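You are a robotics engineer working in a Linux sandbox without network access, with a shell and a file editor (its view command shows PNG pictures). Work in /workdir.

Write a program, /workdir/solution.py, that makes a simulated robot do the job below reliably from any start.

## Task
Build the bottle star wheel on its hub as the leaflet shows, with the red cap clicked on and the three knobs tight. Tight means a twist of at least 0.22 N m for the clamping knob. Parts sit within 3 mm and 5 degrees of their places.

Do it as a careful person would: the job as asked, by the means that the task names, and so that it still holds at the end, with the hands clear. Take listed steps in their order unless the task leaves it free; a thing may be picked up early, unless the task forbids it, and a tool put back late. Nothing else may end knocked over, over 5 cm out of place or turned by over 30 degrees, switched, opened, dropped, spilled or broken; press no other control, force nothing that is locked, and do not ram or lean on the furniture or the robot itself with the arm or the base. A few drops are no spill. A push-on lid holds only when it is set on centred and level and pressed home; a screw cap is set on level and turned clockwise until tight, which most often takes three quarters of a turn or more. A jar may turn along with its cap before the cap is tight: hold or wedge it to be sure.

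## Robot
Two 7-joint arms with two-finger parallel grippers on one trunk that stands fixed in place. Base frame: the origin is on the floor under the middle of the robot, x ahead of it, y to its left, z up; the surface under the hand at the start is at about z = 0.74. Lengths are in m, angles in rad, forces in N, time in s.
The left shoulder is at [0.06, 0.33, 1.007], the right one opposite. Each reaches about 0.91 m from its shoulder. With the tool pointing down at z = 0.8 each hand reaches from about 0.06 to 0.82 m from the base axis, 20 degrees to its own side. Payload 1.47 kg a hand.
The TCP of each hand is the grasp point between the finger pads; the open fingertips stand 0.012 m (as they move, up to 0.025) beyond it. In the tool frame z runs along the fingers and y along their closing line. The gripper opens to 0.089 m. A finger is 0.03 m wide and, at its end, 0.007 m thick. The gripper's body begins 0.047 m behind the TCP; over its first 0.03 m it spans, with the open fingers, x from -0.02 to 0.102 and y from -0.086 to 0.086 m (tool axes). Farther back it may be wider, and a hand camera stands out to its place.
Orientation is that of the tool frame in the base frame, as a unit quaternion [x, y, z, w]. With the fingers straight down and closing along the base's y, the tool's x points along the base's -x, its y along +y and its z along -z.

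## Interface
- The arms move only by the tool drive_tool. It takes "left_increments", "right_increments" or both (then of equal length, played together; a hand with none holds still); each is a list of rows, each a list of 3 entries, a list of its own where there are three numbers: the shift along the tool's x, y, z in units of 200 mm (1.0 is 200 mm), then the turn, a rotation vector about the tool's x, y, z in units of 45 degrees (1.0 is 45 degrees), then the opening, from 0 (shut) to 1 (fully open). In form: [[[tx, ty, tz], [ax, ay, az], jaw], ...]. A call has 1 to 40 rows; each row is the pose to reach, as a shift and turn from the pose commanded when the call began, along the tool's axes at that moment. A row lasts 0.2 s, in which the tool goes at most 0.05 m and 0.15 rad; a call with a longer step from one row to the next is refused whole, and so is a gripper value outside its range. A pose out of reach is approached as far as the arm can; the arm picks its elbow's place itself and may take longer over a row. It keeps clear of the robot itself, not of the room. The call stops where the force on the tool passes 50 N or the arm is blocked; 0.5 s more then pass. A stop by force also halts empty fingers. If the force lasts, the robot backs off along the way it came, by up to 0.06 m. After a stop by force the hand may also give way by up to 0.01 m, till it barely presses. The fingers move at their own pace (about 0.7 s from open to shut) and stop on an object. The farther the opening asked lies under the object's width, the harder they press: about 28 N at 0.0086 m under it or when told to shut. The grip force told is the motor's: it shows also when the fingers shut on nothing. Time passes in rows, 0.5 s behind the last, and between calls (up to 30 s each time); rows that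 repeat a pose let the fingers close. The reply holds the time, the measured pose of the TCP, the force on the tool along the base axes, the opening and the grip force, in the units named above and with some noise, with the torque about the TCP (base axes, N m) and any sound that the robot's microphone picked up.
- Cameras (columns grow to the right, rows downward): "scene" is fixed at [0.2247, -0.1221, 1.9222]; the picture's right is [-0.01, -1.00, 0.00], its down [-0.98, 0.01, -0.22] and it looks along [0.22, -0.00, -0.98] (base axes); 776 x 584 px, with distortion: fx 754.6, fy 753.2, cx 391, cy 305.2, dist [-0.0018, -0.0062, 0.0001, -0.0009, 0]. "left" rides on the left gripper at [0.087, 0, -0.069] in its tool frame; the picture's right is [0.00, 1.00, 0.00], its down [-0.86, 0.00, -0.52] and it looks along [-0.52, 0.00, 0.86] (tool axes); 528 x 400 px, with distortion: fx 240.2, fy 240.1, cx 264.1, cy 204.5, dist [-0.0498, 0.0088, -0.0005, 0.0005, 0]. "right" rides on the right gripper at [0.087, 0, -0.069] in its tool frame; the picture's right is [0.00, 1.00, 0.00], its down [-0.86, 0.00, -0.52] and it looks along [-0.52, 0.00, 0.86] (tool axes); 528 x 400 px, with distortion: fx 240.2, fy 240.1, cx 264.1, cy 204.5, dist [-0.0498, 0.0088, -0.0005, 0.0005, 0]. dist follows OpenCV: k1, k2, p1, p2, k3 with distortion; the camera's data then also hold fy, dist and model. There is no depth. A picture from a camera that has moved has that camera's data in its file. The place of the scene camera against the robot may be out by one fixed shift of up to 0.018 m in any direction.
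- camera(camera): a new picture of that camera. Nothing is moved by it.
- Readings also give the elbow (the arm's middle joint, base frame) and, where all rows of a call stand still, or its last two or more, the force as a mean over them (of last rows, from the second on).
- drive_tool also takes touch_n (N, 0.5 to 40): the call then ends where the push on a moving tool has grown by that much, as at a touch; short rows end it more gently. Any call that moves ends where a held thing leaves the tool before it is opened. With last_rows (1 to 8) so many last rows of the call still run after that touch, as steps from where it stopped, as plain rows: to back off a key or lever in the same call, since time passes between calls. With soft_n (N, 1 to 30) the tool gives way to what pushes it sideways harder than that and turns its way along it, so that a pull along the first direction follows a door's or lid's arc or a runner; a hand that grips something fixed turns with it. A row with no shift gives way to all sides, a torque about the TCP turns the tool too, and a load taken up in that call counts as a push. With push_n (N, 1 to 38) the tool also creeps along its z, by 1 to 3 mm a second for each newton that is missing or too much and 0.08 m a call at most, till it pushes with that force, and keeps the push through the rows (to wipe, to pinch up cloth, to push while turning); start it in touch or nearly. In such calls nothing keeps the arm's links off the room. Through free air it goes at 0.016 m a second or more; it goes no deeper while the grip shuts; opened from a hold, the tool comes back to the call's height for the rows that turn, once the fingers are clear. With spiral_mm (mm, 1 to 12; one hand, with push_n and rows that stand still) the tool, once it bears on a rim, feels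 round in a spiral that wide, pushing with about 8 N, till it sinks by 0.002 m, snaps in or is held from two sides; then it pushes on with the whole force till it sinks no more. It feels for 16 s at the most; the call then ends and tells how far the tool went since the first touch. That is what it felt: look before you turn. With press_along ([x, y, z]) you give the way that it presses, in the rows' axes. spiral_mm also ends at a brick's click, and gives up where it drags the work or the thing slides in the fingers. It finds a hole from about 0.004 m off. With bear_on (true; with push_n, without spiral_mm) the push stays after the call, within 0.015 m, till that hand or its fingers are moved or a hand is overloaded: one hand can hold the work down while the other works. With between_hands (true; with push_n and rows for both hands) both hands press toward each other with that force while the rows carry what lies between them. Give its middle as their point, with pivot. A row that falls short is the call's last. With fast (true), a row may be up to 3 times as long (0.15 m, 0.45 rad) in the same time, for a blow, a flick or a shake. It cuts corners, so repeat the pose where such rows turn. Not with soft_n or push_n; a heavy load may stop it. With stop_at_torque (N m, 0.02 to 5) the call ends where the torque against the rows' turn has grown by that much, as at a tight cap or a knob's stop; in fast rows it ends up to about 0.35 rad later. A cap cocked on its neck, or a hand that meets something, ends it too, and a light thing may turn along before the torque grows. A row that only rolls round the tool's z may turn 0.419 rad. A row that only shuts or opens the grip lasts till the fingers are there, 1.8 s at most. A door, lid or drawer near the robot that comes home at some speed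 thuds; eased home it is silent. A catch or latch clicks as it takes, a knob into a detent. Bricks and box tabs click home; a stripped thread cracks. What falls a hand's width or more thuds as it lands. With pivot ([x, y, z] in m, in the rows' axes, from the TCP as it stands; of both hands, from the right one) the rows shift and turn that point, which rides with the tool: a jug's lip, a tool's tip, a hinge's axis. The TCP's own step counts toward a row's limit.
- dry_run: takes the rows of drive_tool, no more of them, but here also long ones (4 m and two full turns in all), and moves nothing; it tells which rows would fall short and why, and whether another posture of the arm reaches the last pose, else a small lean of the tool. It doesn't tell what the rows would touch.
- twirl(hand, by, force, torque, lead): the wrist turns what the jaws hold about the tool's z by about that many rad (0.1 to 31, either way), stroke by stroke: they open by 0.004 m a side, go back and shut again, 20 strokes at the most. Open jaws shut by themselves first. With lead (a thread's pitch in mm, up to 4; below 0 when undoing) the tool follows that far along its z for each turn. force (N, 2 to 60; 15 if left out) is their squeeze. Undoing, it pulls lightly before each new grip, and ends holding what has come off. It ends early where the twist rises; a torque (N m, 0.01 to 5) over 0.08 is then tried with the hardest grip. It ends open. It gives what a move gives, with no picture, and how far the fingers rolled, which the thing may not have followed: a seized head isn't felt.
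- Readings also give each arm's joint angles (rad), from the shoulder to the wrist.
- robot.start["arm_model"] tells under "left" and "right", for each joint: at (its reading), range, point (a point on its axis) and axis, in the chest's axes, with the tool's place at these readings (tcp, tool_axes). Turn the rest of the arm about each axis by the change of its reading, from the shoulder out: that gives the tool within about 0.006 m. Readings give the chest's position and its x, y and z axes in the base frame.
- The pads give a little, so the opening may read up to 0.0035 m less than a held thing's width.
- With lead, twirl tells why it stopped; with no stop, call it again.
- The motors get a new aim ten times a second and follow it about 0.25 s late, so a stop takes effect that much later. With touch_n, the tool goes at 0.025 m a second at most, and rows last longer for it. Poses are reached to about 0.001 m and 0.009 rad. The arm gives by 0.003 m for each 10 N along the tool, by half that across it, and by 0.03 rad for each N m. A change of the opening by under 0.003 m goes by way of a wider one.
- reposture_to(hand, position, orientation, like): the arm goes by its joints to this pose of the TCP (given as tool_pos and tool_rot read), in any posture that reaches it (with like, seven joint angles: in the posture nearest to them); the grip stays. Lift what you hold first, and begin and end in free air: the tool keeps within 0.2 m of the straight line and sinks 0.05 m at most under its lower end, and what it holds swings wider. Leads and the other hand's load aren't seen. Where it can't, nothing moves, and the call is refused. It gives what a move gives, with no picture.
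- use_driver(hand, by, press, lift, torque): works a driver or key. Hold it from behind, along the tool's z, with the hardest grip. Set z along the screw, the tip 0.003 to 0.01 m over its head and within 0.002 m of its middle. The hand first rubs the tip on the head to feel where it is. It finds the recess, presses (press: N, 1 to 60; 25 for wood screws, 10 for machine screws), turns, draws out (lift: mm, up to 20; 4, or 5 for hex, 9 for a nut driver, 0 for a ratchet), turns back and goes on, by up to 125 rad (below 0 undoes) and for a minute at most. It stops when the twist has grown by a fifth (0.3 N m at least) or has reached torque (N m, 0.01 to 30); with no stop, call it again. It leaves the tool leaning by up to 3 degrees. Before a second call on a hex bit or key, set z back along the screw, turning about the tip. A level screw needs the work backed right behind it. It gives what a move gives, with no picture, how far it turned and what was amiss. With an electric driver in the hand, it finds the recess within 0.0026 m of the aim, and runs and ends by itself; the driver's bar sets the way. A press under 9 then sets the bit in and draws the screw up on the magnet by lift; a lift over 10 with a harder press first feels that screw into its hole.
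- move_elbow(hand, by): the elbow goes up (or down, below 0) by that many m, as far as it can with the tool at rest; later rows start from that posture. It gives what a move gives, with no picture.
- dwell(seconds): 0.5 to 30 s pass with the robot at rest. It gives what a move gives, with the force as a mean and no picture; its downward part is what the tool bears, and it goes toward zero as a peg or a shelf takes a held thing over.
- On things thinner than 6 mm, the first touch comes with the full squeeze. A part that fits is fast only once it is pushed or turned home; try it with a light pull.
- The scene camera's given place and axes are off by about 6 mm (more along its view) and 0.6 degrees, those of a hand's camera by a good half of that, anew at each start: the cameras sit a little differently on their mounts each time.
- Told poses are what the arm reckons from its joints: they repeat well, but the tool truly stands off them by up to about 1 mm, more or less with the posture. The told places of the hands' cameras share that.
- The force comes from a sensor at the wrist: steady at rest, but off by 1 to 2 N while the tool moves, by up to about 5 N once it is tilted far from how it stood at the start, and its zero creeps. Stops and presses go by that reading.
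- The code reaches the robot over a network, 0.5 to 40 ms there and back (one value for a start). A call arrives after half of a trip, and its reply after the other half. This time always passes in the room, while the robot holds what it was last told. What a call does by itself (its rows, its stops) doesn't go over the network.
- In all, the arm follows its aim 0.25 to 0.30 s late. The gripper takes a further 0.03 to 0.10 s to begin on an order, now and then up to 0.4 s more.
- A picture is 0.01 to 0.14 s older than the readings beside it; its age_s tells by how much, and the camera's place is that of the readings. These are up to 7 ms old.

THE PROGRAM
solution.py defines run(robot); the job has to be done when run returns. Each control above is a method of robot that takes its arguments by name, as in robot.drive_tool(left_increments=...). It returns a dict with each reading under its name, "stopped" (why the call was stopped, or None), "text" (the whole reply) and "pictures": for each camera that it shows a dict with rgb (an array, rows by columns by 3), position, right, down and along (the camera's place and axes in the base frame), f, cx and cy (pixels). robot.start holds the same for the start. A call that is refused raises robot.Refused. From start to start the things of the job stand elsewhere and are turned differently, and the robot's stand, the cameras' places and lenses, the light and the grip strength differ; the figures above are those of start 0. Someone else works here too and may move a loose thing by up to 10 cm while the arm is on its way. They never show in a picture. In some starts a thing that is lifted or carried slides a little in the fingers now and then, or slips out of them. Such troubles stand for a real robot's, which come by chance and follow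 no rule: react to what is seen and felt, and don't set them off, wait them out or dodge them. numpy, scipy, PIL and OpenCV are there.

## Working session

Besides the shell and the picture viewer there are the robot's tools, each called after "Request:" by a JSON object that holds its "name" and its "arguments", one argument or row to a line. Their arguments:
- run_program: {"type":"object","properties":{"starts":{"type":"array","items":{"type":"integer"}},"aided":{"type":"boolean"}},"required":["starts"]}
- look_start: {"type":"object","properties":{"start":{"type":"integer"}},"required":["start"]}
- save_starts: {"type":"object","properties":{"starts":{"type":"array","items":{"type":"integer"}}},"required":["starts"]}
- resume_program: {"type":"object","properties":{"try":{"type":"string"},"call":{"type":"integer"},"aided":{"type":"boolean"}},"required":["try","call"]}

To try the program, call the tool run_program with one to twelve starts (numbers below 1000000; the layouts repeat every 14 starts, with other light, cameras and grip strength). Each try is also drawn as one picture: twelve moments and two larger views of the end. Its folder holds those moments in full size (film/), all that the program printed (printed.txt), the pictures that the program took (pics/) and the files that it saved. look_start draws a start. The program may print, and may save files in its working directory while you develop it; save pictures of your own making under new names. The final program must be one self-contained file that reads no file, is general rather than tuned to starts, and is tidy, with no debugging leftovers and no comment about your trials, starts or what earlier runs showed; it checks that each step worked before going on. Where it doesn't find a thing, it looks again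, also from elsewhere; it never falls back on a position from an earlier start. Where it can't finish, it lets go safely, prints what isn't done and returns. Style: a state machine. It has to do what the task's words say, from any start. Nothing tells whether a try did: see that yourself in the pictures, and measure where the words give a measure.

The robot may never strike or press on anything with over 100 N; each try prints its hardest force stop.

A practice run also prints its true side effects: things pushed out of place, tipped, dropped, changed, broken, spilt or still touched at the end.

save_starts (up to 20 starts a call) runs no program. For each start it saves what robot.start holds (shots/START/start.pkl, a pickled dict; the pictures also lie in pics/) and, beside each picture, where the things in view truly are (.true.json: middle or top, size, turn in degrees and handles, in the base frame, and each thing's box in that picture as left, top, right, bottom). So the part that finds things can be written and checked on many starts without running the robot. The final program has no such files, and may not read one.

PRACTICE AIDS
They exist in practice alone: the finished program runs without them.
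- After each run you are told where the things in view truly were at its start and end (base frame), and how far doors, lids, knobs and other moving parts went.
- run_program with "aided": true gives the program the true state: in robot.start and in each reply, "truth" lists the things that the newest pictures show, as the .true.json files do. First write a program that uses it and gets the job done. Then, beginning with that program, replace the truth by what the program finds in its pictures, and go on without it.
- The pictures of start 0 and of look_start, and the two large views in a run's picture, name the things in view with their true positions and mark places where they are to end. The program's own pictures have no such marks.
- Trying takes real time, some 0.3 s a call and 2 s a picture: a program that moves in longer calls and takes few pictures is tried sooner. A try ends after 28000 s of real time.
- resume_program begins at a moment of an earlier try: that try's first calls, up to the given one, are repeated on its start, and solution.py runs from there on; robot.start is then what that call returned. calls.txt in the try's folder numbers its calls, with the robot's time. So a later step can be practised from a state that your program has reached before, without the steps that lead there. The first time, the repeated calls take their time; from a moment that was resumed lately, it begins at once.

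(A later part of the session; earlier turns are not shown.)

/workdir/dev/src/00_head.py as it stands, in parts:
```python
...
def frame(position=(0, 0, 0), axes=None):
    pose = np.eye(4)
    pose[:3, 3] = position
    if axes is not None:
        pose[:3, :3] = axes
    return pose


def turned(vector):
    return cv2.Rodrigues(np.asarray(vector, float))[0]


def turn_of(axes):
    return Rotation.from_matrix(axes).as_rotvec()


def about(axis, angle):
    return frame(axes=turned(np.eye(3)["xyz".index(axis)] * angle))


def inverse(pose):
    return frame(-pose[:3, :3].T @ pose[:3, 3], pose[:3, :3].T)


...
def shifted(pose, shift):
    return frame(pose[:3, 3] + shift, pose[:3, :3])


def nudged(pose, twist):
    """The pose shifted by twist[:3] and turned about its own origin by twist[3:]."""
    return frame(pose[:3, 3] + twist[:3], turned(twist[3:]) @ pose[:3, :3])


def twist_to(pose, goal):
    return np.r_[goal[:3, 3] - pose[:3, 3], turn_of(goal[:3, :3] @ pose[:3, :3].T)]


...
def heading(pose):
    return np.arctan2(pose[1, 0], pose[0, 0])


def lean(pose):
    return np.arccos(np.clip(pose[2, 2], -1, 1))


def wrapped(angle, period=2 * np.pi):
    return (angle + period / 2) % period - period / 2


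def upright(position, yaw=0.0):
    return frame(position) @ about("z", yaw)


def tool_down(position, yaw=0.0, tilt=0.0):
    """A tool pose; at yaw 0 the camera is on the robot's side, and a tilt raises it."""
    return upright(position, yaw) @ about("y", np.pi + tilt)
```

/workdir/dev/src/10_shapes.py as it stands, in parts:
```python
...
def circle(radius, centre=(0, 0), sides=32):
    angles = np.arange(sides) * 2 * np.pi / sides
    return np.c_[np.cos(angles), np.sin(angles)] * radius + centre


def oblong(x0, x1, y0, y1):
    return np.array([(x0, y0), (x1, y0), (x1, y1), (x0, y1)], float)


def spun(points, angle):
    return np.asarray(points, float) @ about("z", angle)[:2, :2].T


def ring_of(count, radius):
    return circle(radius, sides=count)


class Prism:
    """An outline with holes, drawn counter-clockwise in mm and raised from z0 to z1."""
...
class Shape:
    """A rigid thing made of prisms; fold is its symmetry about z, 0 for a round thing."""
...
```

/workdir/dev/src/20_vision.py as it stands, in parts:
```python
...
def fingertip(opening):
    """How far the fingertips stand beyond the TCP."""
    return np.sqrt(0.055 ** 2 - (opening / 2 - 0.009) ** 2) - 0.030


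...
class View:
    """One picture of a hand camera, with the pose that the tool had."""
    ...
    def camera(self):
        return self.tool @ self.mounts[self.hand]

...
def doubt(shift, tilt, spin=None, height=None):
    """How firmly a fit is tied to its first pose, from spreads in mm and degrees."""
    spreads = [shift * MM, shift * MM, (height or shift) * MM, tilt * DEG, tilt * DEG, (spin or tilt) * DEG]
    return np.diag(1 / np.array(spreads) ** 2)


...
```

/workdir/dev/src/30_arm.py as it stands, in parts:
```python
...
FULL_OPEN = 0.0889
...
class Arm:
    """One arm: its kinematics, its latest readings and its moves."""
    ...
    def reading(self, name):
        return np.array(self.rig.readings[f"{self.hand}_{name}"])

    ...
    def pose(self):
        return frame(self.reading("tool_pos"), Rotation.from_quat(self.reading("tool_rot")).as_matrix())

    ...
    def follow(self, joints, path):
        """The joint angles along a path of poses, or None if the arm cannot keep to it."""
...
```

```bash
cd /workdir
cat >> dev/src/10_shapes.py <<'E'


def plate_outline():
    angles = np.linspace(0.39, 1.205, 10)
    pocket = np.c_[117.76 - 45.23 * np.cos(angles), 45.23 * np.sin(angles)]
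    half = np.vstack([[(58.9, 8.27), (65.7, 8.27), (65.7, 4.12), (72, 4.12), (72, 14.2)], pocket])
    sector = np.vstack([(half * [1, -1])[::-1], half, spun([(109.9, 0)], 30 * DEG)])
    return np.vstack([spun(sector, (30 + 60 * k) * DEG) for k in range(6)])


def knob_outline():
    angles = np.arange(48) * 2 * np.pi / 48
    return circle(1, sides=48) * (15.1 + 1.3 * np.cos(6 * angles))[:, None]


STUD_RING = 42
STUD_HOLES = [circle(3.9, centre, 16) for centre in ring_of(6, STUD_RING)]
PAD_HALF = np.array([(9.8, 12.7), (2.3, 12.7), (2.3, 3.6), (-4.6, 3.6), (-4.6, 7.9), (-10.5, 7.9)])

HUB = Shape("hub", [Prism(0, 9, oblong(-74.2, 74.2, -74.2, 74.2)), Prism(23, 34.5, circle(67.5, sides=64)),
                    Prism(34.5, 109.2, circle(11.8)), Prism(109.2, 118.5, circle(7.4))]
            + [Prism(34.5, 110, circle(3.7, centre, 16)) for centre in ring_of(3, STUD_RING)], 2.5, 1)
PLATE = Shape("star plate", [Prism(0.8, 12, plate_outline(), [circle(12.2)] + STUD_HOLES)], 2.5, 6, "orange")
SPACER = Shape("spacer", [Prism(0.5, 29.5, circle(9.8), [circle(4.3, sides=16)])], 1.2, 0)
PAD = Shape("pad", [Prism(2, 54, np.vstack([PAD_HALF, (PAD_HALF * [1, -1])[::-1]])),
                    Prism(54, 70, oblong(2.3, 9.8, -12.7, 12.7))], 1.5, 1, "green")
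DISC = Shape("clamp disc", [Prism(0.3, 5.3, circle(67.6, sides=64), [circle(12.5)] + STUD_HOLES),
                            Prism(5.3, 19, circle(19.4), [circle(12.5)])], 2.5, 6, "blue")
CAP = Shape("red cap", [Prism(0.4, 15.6, circle(14.6))], 1.5, 0, "red")
WASHER = Shape("washer", [Prism(0, 2.6, circle(10.6), [circle(4.8, sides=16)])], 1.2, 0, "brass")
KNOB = Shape("knob", [Prism(0.3, 27.1, circle(7.7, sides=24), [circle(4.3, sides=16)]),
                      Prism(27.1, 40, knob_outline())], 1.2, 6)
E
cat >> dev/src/30_arm.py <<'E'

    def drive(self, path, jaw=None, **options):
        """Runs through the poses; gives the reason if the robot stopped on the way."""
        if jaw is not None:
            self.jaw = float(np.clip(jaw / FULL_OPEN, 0, 1))
        for first in range(0, len(path), 40):
            chunk = path[first:first + 40]
            steps = [inverse(self.aim) @ pose for pose in chunk]
            rows = [[(s[:3, 3] / 0.2).tolist(), (turn_of(s[:3, :3]) / (45 * DEG)).tolist(), self.jaw] for s in steps]
            stopped = self.rig.call("drive_tool", **{f"{self.hand}_increments": rows}, **options)
            miss = twist_to(chunk[-1], self.pose)
            if stopped or np.linalg.norm(miss[:3]) > 0.004 or np.linalg.norm(miss[3:]) > 0.03:
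                self.aim = self.pose
                return stopped or "short"
            self.aim = nudged(chunk[-1], 0.25 * miss)
        return None

    def slide(self, goal, step=0.02, turn=0.1, rest=0, **options):
        return self.drive(line(self.aim, goal, step, turn) + [goal] * rest, **options)

    def settle(self, goal, within=0.3 * MM):
        """The joints move in small steps, so aim again until the tool stands where it should."""
        for _ in range(5):
            self.slide(goal, 0.01, 0.05, rest=1)
            miss = twist_to(self.pose, goal)
            if np.linalg.norm(miss[:2]) < within and np.linalg.norm(miss[3:]) < 0.007:
                break
            self.aim = nudged(self.aim, -0.3 * miss)

    def set_jaws(self, opening):
        self.drive([self.aim], jaw=opening)

    def look(self):
        return self.rig.look(self)


def line(start, goal, step, turn, spins=0):
    """Poses on the straight way to the goal, with so many extra full turns about the vertical."""
    change = Rotation.from_matrix(goal[:3, :3] @ start[:3, :3].T).as_quat()
    yaw = wrapped(2 * np.arctan2(change[2], change[3]))
    swing = turn_of(turned(-yaw * UP) @ goal[:3, :3] @ start[:3, :3].T)
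    yaw += 2 * np.pi * spins
    shift = goal[:3, 3] - start[:3, 3]
    count = int(np.ceil(max(np.linalg.norm(shift) / step, np.hypot(yaw, np.linalg.norm(swing)) / turn, 1)))
    return [frame(start[:3, 3] + share * shift, turned(share * yaw * UP) @ turned(share * swing) @ start[:3, :3])
            for share in np.arange(1, count + 1) / count]


class Rig:
    """The robot: its calls, its latest readings, its arms and their cameras."""

    def __init__(self, robot):
        self.robot = robot
        self.readings = robot.start
        self.mounts = {hand: CAMERA for hand in HANDS}
        self.arms = [Arm(self, hand) for hand in HANDS]
        for arm in self.arms:
            arm.aim = arm.pose

    def call(self, control, **arguments):
        self.readings = getattr(self.robot, control)(**arguments)
        return self.readings["stopped"]

    def look(self, arm):
        picture = self.robot.camera(camera=arm.hand)["pictures"][arm.hand]
        return View(picture, arm.hand, arm.opening, self.mounts)
E
cat > dev/tb.py <<'E'

import pickle
np.set_printoptions(precision=2,suppress=True,linewidth=180)
def show(T): return np.r_[T[:3,3]*1000,np.degrees([heading(T),lean(T)])]
SHOTS=[]
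def shot(arm,tag=''):
    v=arm.look(); SHOTS.append(dict(tag=tag,hand=v.hand,opening=v.opening,tool=v.tool,rgb=v.rgb,focal=v.focal,centre=v.centre,lens=v.lens,mount=v.mounts[v.hand])); return v
def st(arm,tag,why=None):
    r=arm.rig.readings; extra=[l for l in r['text'].split('\n') if not l.startswith(('left','right','clock','chest'))]
    print(tag,'t',r['clock'],show(arm.pose)[:3],'F',arm.reading('contact_force'),'Tq',arm.reading('wrist_torque'),'op',arm.opening,arm.reading('grasp_force'),why,extra)
def go(arm,goal,z=1.0,step=0.035,turn=0.13):
    a=arm.aim; up=shifted(a,UP*max(0,z-a[2,3])); ov=shifted(goal,UP*max(0,z-goal[2,3]))
    for spins in (0,1,-1):
        p=line(a,up,step,turn)+line(up,ov,step,turn,spins)+line(ov,goal,step,turn)
        if arm.follow(arm.joints,p) is not None: break
    else:
        print('no follow',show(goal)); p=line(a,up,step,turn)+line(up,ov,step,turn)+line(ov,goal,step,turn)
    w=arm.drive(p+[goal]); 
    if w: st(arm,'go',w)
def lookpose(target,dist,yaw=0,tilt=0):
    T=tool_down((0,0,0),yaw*DEG,tilt*DEG); C=T@CAMERA
    return shifted(T,np.array(target)-C[:3,2]*dist-C[:3,3])
def setup(robot):
    rig=Rig(robot)
    rig.mounts['left']=nudged(CAMERA,np.array([-2.61,-2.34,3.66,1.1,1.54,-3.04])*1e-3); rig.mounts['right']=nudged(CAMERA,np.array([0.99,-1.49,-3.66,-1.02,0.19,0.08])*1e-3)
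    for a in rig.arms: a.jaw=a.opening/FULL_OPEN
    return rig,rig.arms[0],rig.arms[1]
def inhand(arm,shape,G,tag,prior=None,reaches=(14,8,4,2)):
    v=shot(arm,tag); T,a=fit(shape,v.tool@G,[v],prior=prior,reaches=reaches); G2=inverse(v.tool)@T
    print(tag,'inhand change (tool axes)',twist_to(G,G2)*1e3,'agree %.2f'%a,show(T)); return G2
def save(): pickle.dump(SHOTS,open('shots.pkl','wb'))
HUB0=upright((0.5303,-0.1493,0.74))
E
cat > dev/t1.py <<'E'
def do_plate(arm,P,k,hub,seat,goal_yaw,r=0.108):
    A=P@about('z',k*60*DEG)
    G=A@frame((r,0,0.0005+fingertip(0.028)))@about('y',np.pi)
    go(arm,shifted(G,UP*0.08)); arm.set_jaws(0.05); arm.settle(shifted(G,UP*0.03)); 
    st(arm,'down',arm.slide(G,0.005,touch_n=6)); arm.set_jaws(0); st(arm,'grip')
    H=inverse(G)@A; H=inhand(arm,PLATE,H,'gripped')
    arm.slide(shifted(G,UP*0.05),0.005,rest=2); st(arm,'lift'); H=inhand(arm,PLATE,H,'lifted',reaches=(25,14,8,4,2))
    arm.rig.call('dwell',seconds=5); st(arm,'dwell'); H=inhand(arm,PLATE,H,'dwelled')
    goal=hub@upright((0,0,seat),goal_yaw*DEG)
    over=hub@upright((0,0,0.13),goal_yaw*DEG)
    go(arm,over@inverse(H),0.93,0.02,0.07); st(arm,'over'); H=inhand(arm,PLATE,H,'over')
    over=hub@upright((0,0,0.116),goal_yaw*DEG)
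    arm.settle(over@inverse(H)); H=inhand(arm,PLATE,H,'over2'); arm.settle(over@inverse(H)); st(arm,'settled')
    w=arm.slide(shifted(goal,-UP*0.003)@inverse(H),0.003,touch_n=8); st(arm,'insert',w); print('plate z over seat',((arm.pose@H)[2,3]-goal[2,3])*1e3)
    H=inhand(arm,PLATE,H,'in')
    arm.set_jaws(0.05); arm.slide(shifted(arm.aim,UP*0.1)); v=shot(arm,'after'); T,a=fit(PLATE,goal,[v],[(HUB,hub)]); print('after',show(T),a)
def run(robot):
    rig,L,R=setup(robot)
    go(R,tool_down((0.35,-0.45,1.1)))
    vs=[]
    for y,t in [(0,20),(90,0),(45,31)]:
        go(L,lookpose((0.53,-0.15,0.8),0.2,y,t),0.95); vs.append(shot(L,'hub'))
    hub,a=fit(HUB,HUB0,vs,prior=doubt(5,0.05,5,3)); print('hub',show(hub),a)
    P=upright((0.5745,0.1193,0.7584),8*DEG)
    do_plate(L,P,2,hub,0.035,120)
    save()
E
cat > dev/mk.sh <<'E'
#!/bin/bash
cd /workdir; cat dev/src/*.py "$@" > solution.py; python3 -m py_compile solution.py && echo built $(wc -l < solution.py)
E
chmod +x dev/mk.sh; dev/mk.sh dev/tb.py dev/t1.py
```

```text
built 724
```

Request:
{"name": "run_program", "arguments": {
  "starts": [0]
}}

```text
start 0: the program ran to its end; ended at 63 s after 38 calls; force stops 10, the hardest at 60 N; side effects: none; picture: runs/007_start0/film.png
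truly, at the start (base frame, m): star plate middle [0.575, 0.12, 0.764], turned -82.0 degrees; star plate middle [0.563, -0.515, 0.759], turned 3.0 degrees; pocket pad middle [0.294, 0.261, 0.775], turned 25.0 degrees; pocket pad middle [0.412, 0.122, 0.775], turned 61.0 degrees; pocket pad middle [0.662, -0.117, 0.775], turned -179.0 degrees; pocket pad middle [0.379, 0.335, 0.775], turned -129.0 degrees; pocket pad middle [0.534, 0.349, 0.775], turned 40.0 degrees; pocket pad middle [0.338, 0.136, 0.764], turned -10.0 degrees; spacer middle [0.412, -0.121, 0.755], turned 177.0 degrees; brass washer middle [0.33, -0.067, 0.759], turned -90.0 degrees; spacer middle [0.433, -0.279, 0.755], turned 146.0 degrees; brass washer middle [0.33, -0.12, 0.759], turned -90.0 degrees; spacer middle [0.42, -0.042, 0.755], turned -51.0 degrees; brass washer middle [0.33, -0.173, 0.759], turned -90.0 degrees; clamp disc middle [0.408, -0.548, 0.75], turned -76.0 degrees; clamping knob middle [0.638, -0.048, 0.76], turned -178.0 degrees
truly, at the end (base frame, m): star plate middle [0.509, -0.089, 0.86], turned -135.0 degrees; star plate middle [0.563, -0.515, 0.759], turned 3.0 degrees; pocket pad middle [0.294, 0.261, 0.775], turned 25.0 degrees; pocket pad middle [0.412, 0.122, 0.775], turned 61.0 degrees; pocket pad middle [0.662, -0.117, 0.775], turned -179.0 degrees; pocket pad middle [0.338, 0.136, 0.764], turned -10.0 degrees; spacer middle [0.412, -0.121, 0.755], turned 177.0 degrees; brass washer middle [0.33, -0.067, 0.759], turned -90.0 degrees; spacer middle [0.433, -0.279, 0.755], turned 146.0 degrees; brass washer middle [0.33, -0.12, 0.759], turned -90.0 degrees; spacer middle [0.42, -0.042, 0.755], turned -51.0 degrees; brass washer middle [0.33, -0.173, 0.759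], turned -90.0 degrees; clamp disc middle [0.408, -0.548, 0.75], turned -76.0 degrees; clamping knob middle [0.638, -0.048, 0.76], turned -178.0 degrees; clamping knob middle [0.505, -0.316, 0.753], turned -86.0 degrees; clamping knob middle [0.527, -0.364, 0.766], turned -156.0 degrees
499 0.0 None []
grip t 26.4 [507.5 204.1 784.1] F [-0.4  0.5  0.4] Tq [-0.08  0.07 -0.03] op 0.0296 28.0 None []
gripped inhand change (tool axes) [ -0.32  -1.42   1.34   1.96  -1.45 -17.55] agree 0.63 [574.44 119.41 757.99 128.78   0.4 ]
lift t 29.4 [508.  204.1 834.1] F [ 0.3  0.  -1. ] Tq [-0.06  0.01  0.  ] op 0.0291 27.6 None []
lifted inhand change (tool axes) [  -5.35    0.64   30.14   -3.14 -328.2     7.09] agree 0.70 [570.82 123.24 777.85 128.32  18.89]
dwell t 35.0 [508.  203.9 833.7] F [-0.1 -0.1 -1.1] Tq [-0.02  0.   -0.02] op 0.0289 28.0 None []
dwelled inhand change (tool axes) [ 0.36  0.06 -0.88 -0.11  9.98  0.65] agree 0.70 [571.15 123.2  777.42 128.35  18.72]
go t 39.7 [492.7 -48.9 961.9] F [1.1 1.2 3.6] Tq [ 0.07  0.17 -0.07] op 0.0328 28.3 stopped in row 21 (left hand): the force on the tool passed its limit at 58 N (the readings are from after the stop); the commanded pose is now the measured one ['stops so far: 1, the hardest at 58 N', 'stopped in row 21 (left hand): the force on the tool passed its limit at 58 N (the readings are from after the stop); the commanded pose is now the measured one']
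over t 39.7 [492.7 -48.9 961.9] F [1.1 1.2 3.6] Tq [ 0.07  0.17 -0.07] op 0.0328 28.3 None ['stops so far: 1, the hardest at 58 N', 'stopped in row 21 (left hand): the force on the tool passed its limit at 58 N (the readings are from after the stop); the commanded pose is now the measured one']
over inhand change (tool axes) [  1.08   2.67  -5.5   21.89 118.89  33.64] agree 0.07 [ 551.93 -148.18  957.56  119.91   13.52]
over2 inhand change (tool axes) [ -3.52   0.4    4.71 143.21 -77.49  10.77] agree 0.08 [ 537.13 -166.53  934.92  120.53   12.35]
settled t 58.4 [478.3 -47.1 877.2] F [ 1. -2. 20.] Tq [-0.95 -0.68 -0.04] op 0.0 20.8 None ['stops so far: 10, the hardest at 60 N']
insert t 59.9 [481.1 -49.8 874.9] F [-0.3 -0.1  0.1] Tq [ 0.03 -0.03 -0.01] op 0.0 20.3 stopped in row 5 (left hand): the force on the tool changed by as much as was asked; the commanded pose now lies on the row's line, as far along as the tool got ['stops so far: 10, the hardest at 60 N', "stopped in row 5 (left hand): the force on the tool changed by as much as was asked; the commanded pose now lies on the row's line, as far along as the tool got"]
plate z over seat 78.28358818765457
in inhand change (tool axes) [-0.02 -0.36 -3.9  18.05 36.41 45.7 ] agree 0.04 [ 531.57 -149.19  858.14  118.02    4.64]
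after [ 531.1  -151.11  780.69  121.61   11.27] 0.06875149814824158
```

```bash
cd /workdir; ls; ls dev dev/src runs
```

```text
__pycache__
dev
pics
runs
shots
solution.py
start0
view
dev:
base0.py
base1.py
e1.py
e2.py
e3.py
e4.py
kin0.py
ld.py
m1.py
measure_models.py
mk.sh
mont.py
mounts0.pkl
rect.py
shapefit.py
src
t1.py
tb.py

dev/src:
00_head.py
10_shapes.py
20_vision.py
30_arm.py

runs:
002_start13
003_start0
004_start0
005_start0
006_start1
007_start0
```

```bash
cd /workdir; cat dev/src/00_head.py dev/src/10_shapes.py
```

```text
"""Builds the bottle star wheel on its hub, in the order of the leaflet.

Every part is a stack of prisms.  The hand cameras fit these models to the edges in
their pictures; a planner picks grips that are clear of everything seen; a state
machine fetches each part, stands it upright if need be, fits it and checks it.
"""
import cv2
import numpy as np
from scipy import ndimage
from scipy.spatial.transform import Rotation

MM = 0.001
DEG = np.pi / 180
UP = np.array([0.0, 0.0, 1.0])
HANDS = ("left", "right")


class Trouble(Exception):
    """A step did not go as planned; the state machine looks again and retries."""


# ---------------------------------------------------------------- poses (4 x 4)

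def frame(position=(0, 0, 0), axes=None):
    pose = np.eye(4)
    pose[:3, 3] = position
    if axes is not None:
        pose[:3, :3] = axes
    return pose


def turned(vector):
    return cv2.Rodrigues(np.asarray(vector, float))[0]


def turn_of(axes):
    return Rotation.from_matrix(axes).as_rotvec()


def about(axis, angle):
    return frame(axes=turned(np.eye(3)["xyz".index(axis)] * angle))


def inverse(pose):
    return frame(-pose[:3, :3].T @ pose[:3, 3], pose[:3, :3].T)


def apply(pose, points):
    return np.asarray(points) @ pose[:3, :3].T + pose[:3, 3]


def shifted(pose, shift):
    return frame(pose[:3, 3] + shift, pose[:3, :3])


def nudged(pose, twist):
    """The pose shifted by twist[:3] and turned about its own origin by twist[3:]."""
    return frame(pose[:3, 3] + twist[:3], turned(twist[3:]) @ pose[:3, :3])


def twist_to(pose, goal):
    return np.r_[goal[:3, 3] - pose[:3, 3], turn_of(goal[:3, :3] @ pose[:3, :3].T)]


def unit(vectors):
    vectors = np.asarray(vectors, float)
    return vectors / np.maximum(np.linalg.norm(vectors, axis=-1, keepdims=True), 1e-12)


def heading(pose):
    return np.arctan2(pose[1, 0], pose[0, 0])


def lean(pose):
    return np.arccos(np.clip(pose[2, 2], -1, 1))


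def wrapped(angle, period=2 * np.pi):
    return (angle + period / 2) % period - period / 2


def upright(position, yaw=0.0):
    return frame(position) @ about("z", yaw)


def tool_down(position, yaw=0.0, tilt=0.0):
    """A tool pose; at yaw 0 the camera is on the robot's side, and a tilt raises it."""
    return upright(position, yaw) @ about("y", np.pi + tilt)


# ---------------------------------------------------------------- shapes

def circle(radius, centre=(0, 0), sides=32):
    angles = np.arange(sides) * 2 * np.pi / sides
    return np.c_[np.cos(angles), np.sin(angles)] * radius + centre


def oblong(x0, x1, y0, y1):
    return np.array([(x0, y0), (x1, y0), (x1, y1), (x0, y1)], float)


def spun(points, angle):
    return np.asarray(points, float) @ about("z", angle)[:2, :2].T


def ring_of(count, radius):
    return circle(radius, sides=count)


class Prism:
    """An outline with holes, drawn counter-clockwise in mm and raised from z0 to z1."""

    def __init__(self, z0, z1, outline, holes=()):
        self.z0, self.z1 = z0 * MM, z1 * MM
        self.loops = [np.asarray(outline) * MM] + [np.asarray(h)[::-1] * MM for h in holes]
        low, high = self.loops[0].min(0), self.loops[0].max(0)
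        self.centre = (low + high) / 2
        self.radius = np.linalg.norm(self.loops[0] - self.centre, axis=1).max()
        self.cell = max(0.2 * MM, (high - low).max() / 600)
        self.corner = low - 3 * MM
        size = np.ceil((high + 3 * MM - self.corner) / self.cell).astype(int)
        inside = np.zeros(size[::-1], np.uint8)
        cv2.fillPoly(inside, [np.round((l - self.corner) / self.cell * 16).astype(np.int32)
                              for l in self.loops], 1, shift=4)
        self.field = self.cell * (ndimage.distance_transform_edt(1 - inside)
                                  - ndimage.distance_transform_edt(inside) + inside)

    def flat_distance(self, xy):
        """Signed distance from the outline, below zero inside the material."""
        cells = (xy - self.corner) / self.cell
        held = np.clip(cells, 0, np.array(self.field.shape[::-1]) - 1)
        index = np.rint(held).astype(int)
        return (self.field[index[..., 1], index[..., 0]]
                + np.linalg.norm(cells - held, axis=-1) * self.cell)

    def distance(self, points):
        flat = self.flat_distance(points[..., :2])
        high = np.maximum(self.z0 - points[..., 2], points[..., 2] - self.z1)
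        return (np.hypot(np.maximum(flat, 0), np.maximum(high, 0))
                + np.minimum(np.maximum(flat, high), 0))

    def hides(self, points, eye):
        """Which of the points this prism hides from the eye."""
        ray = eye - points
        with np.errstate(divide="ignore", invalid="ignore"):
            ends = (np.array([self.z0 + 0.2 * MM, self.z1 - 0.2 * MM]) - points[:, 2:]) / ray[:, 2:]
            length = np.maximum(np.linalg.norm(ray[:, :2], axis=1), 1e-9)
            nearest = ((self.centre - points[:, :2]) * ray[:, :2]).sum(1) / length ** 2
            miss = np.linalg.norm(points[:, :2] + nearest[:, None] * ray[:, :2] - self.centre, axis=1)
            half = np.sqrt(self.radius ** 2 - miss ** 2) / length
            enter = np.maximum(np.maximum(ends.min(1), nearest - half), 0)
            leave = np.minimum(np.minimum(ends.max(1), nearest + half), 1)
        hidden = enter < leave
        if hidden.any():
            along = np.linspace(enter[hidden], leave[hidden], 12, axis=1)[..., None]
            path = points[hidden, None, :2] + along * ray[hidden, None, :2]
            hidden[hidden] = self.flat_distance(path).min(1) < -0.3 * MM - self.cell / 2
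        return hidden

    def walls(self, spacing):
        """Points along the outlines, with the direction and the outward normal there."""
        points, tangents = [], []
        for loop in self.loops:
            sides = np.roll(loop, -1, 0) - loop
            run = np.r_[0, np.cumsum(np.linalg.norm(sides, axis=1))]
            count = max(8, int(run[-1] / spacing))
            at = (np.arange(count) + 0.5) * run[-1] / count
            side = np.searchsorted(run, at) - 1
            tangents.append(unit(sides)[side])
            points.append(loop[side] + tangents[-1] * (at - run[side])[:, None])
        tangents = np.vstack(tangents)
        return np.vstack(points), tangents, np.c_[tangents[:, 1], -tangents[:, 0]]

    def edges(self, spacing):
        """Rows of: point, direction, the normals of the two faces, and whether it is a crease."""
        points, tangents, normals = self.walls(spacing)
        one = np.ones(len(points))
        rows = [np.c_[points, z * one, tangents, 0 * one, 0 * points, facing * one, normals, 0 * one, one]
                for z, facing in ((self.z0, -1), (self.z1, 1))]
        count = int((self.z1 - self.z0) / spacing)
        heights = self.z0 + (np.arange(count) + 0.5) * (self.z1 - self.z0) / max(count, 1)
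        for loop in self.loops:
            after = unit(np.roll(loop, -1, 0) - loop)[:, ::-1] * [1, -1]
            before = np.roll(after, 1, 0)
            crease = (after * before).sum(1) < 0.75
            one = np.ones(len(loop))
            rows += [np.c_[loop, z * one, 0 * loop, one, before, 0 * one, after, 0 * one, crease]
                     for z in heights]
        return np.vstack(rows)

    def skin(self, spacing):
        rim = self.walls(spacing)[0]
        heights = np.linspace(self.z0, self.z1, int((self.z1 - self.z0) / spacing) + 2)
        low, high = self.loops[0].min(0), self.loops[0].max(0)
        grid = np.mgrid[low[0]:high[0]:1.5 * spacing, low[1]:high[1]:1.5 * spacing].reshape(2, -1).T
        face = grid[self.flat_distance(grid) < -spacing / 2]
        return np.vstack([np.c_[rim, np.full(len(rim), z)] for z in heights]
                         + [np.c_[face, np.full(len(face), z)] for z in (self.z0, self.z1)])


class Shape:
    """A rigid thing made of prisms; fold is its symmetry about z, 0 for a round thing."""

    def __init__(self, name, prisms, spacing, fold, colour=None):
        self.name, self.prisms, self.fold, self.colour = name, prisms, fold, colour
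        edges, skin = [], []
        for prism in prisms:
            rows = prism.edges(spacing * MM)
            beside = rows[:, :3] + 0.4 * MM * (rows[:, 6:9] + rows[:, 9:12])
            flush = rows[:, :3] + 0.5 * MM * (rows[:, 6:9] - rows[:, 9:12])
            others = [p for p in prisms if p is not prism]
            buried = np.zeros(len(rows), bool)
            for other in others:
                step = other.distance(rows[:, :3] + 0.5 * MM * (rows[:, 6:9] + 2 * rows[:, 9:12]))
                buried |= (other.distance(flush) < 0) & (other.distance(beside) > 0) & (step < 1.2 * MM)
                buried |= other.distance(rows[:, :3] + 0.5 * MM * (rows[:, 9:12] - rows[:, 6:9])) < 0
            edges.append(rows[~buried])
            skin.append(prism.skin(max(2.0, spacing) * MM))
        self.edges, self.skin = np.vstack(edges), np.vstack(skin)
        self.height = max(p.z1 for p in prisms)
        self.middle = np.array([0, 0, self.height / 2])
        self.radius = np.linalg.norm(self.skin[:, :2], axis=1).max()
        self.reach = np.linalg.norm(self.skin - self.middle, axis=1).max()

    def distance(self, points):
        return np.min([p.distance(points) for p in self.prisms], axis=0)

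    def hides(self, points, eye):
        return np.any([p.hides(points, eye) for p in self.prisms], axis=0)


def plate_outline():
    angles = np.linspace(0.39, 1.205, 10)
    pocket = np.c_[117.76 - 45.23 * np.cos(angles), 45.23 * np.sin(angles)]
    half = np.vstack([[(58.9, 8.27), (65.7, 8.27), (65.7, 4.12), (72, 4.12), (72, 14.2)], pocket])
    sector = np.vstack([(half * [1, -1])[::-1], half, spun([(109.9, 0)], 30 * DEG)])
    return np.vstack([spun(sector, (30 + 60 * k) * DEG) for k in range(6)])


def knob_outline():
    angles = np.arange(48) * 2 * np.pi / 48
    return circle(1, sides=48) * (15.1 + 1.3 * np.cos(6 * angles))[:, None]


STUD_RING = 42
STUD_HOLES = [circle(3.9, centre, 16) for centre in ring_of(6, STUD_RING)]
PAD_HALF = np.array([(9.8, 12.7), (2.3, 12.7), (2.3, 3.6), (-4.6, 3.6), (-4.6, 7.9), (-10.5, 7.9)])

HUB = Shape("hub", [Prism(0, 9, oblong(-74.2, 74.2, -74.2, 74.2)), Prism(23, 34.5, circle(67.5, sides=64)),
                    Prism(34.5, 109.2, circle(11.8)), Prism(109.2, 118.5, circle(7.4))]
            + [Prism(34.5, 110, circle(3.7, centre, 16)) for centre in ring_of(3, STUD_RING)], 2.5, 1)
PLATE = Shape("star plate", [Prism(0.8, 12, plate_outline(), [circle(12.2)] + STUD_HOLES)], 2.5, 6, "orange")
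SPACER = Shape("spacer", [Prism(0.5, 29.5, circle(9.8), [circle(4.3, sides=16)])], 1.2, 0)
PAD = Shape("pad", [Prism(2, 54, np.vstack([PAD_HALF, (PAD_HALF * [1, -1])[::-1]])),
                    Prism(54, 70, oblong(2.3, 9.8, -12.7, 12.7))], 1.5, 1, "green")
DISC = Shape("clamp disc", [Prism(0.3, 5.3, circle(67.6, sides=64), [circle(12.5)] + STUD_HOLES),
                            Prism(5.3, 19, circle(19.4), [circle(12.5)])], 2.5, 6, "blue")
CAP = Shape("red cap", [Prism(0.4, 15.6, circle(14.6))], 1.5, 0, "red")
WASHER = Shape("washer", [Prism(0, 2.6, circle(10.6), [circle(4.8, sides=16)])], 1.2, 0, "brass")
KNOB = Shape("knob", [Prism(0.3, 27.1, circle(7.7, sides=24), [circle(4.3, sides=16)]),
                      Prism(27.1, 40, knob_outline())], 1.2, 6)
```

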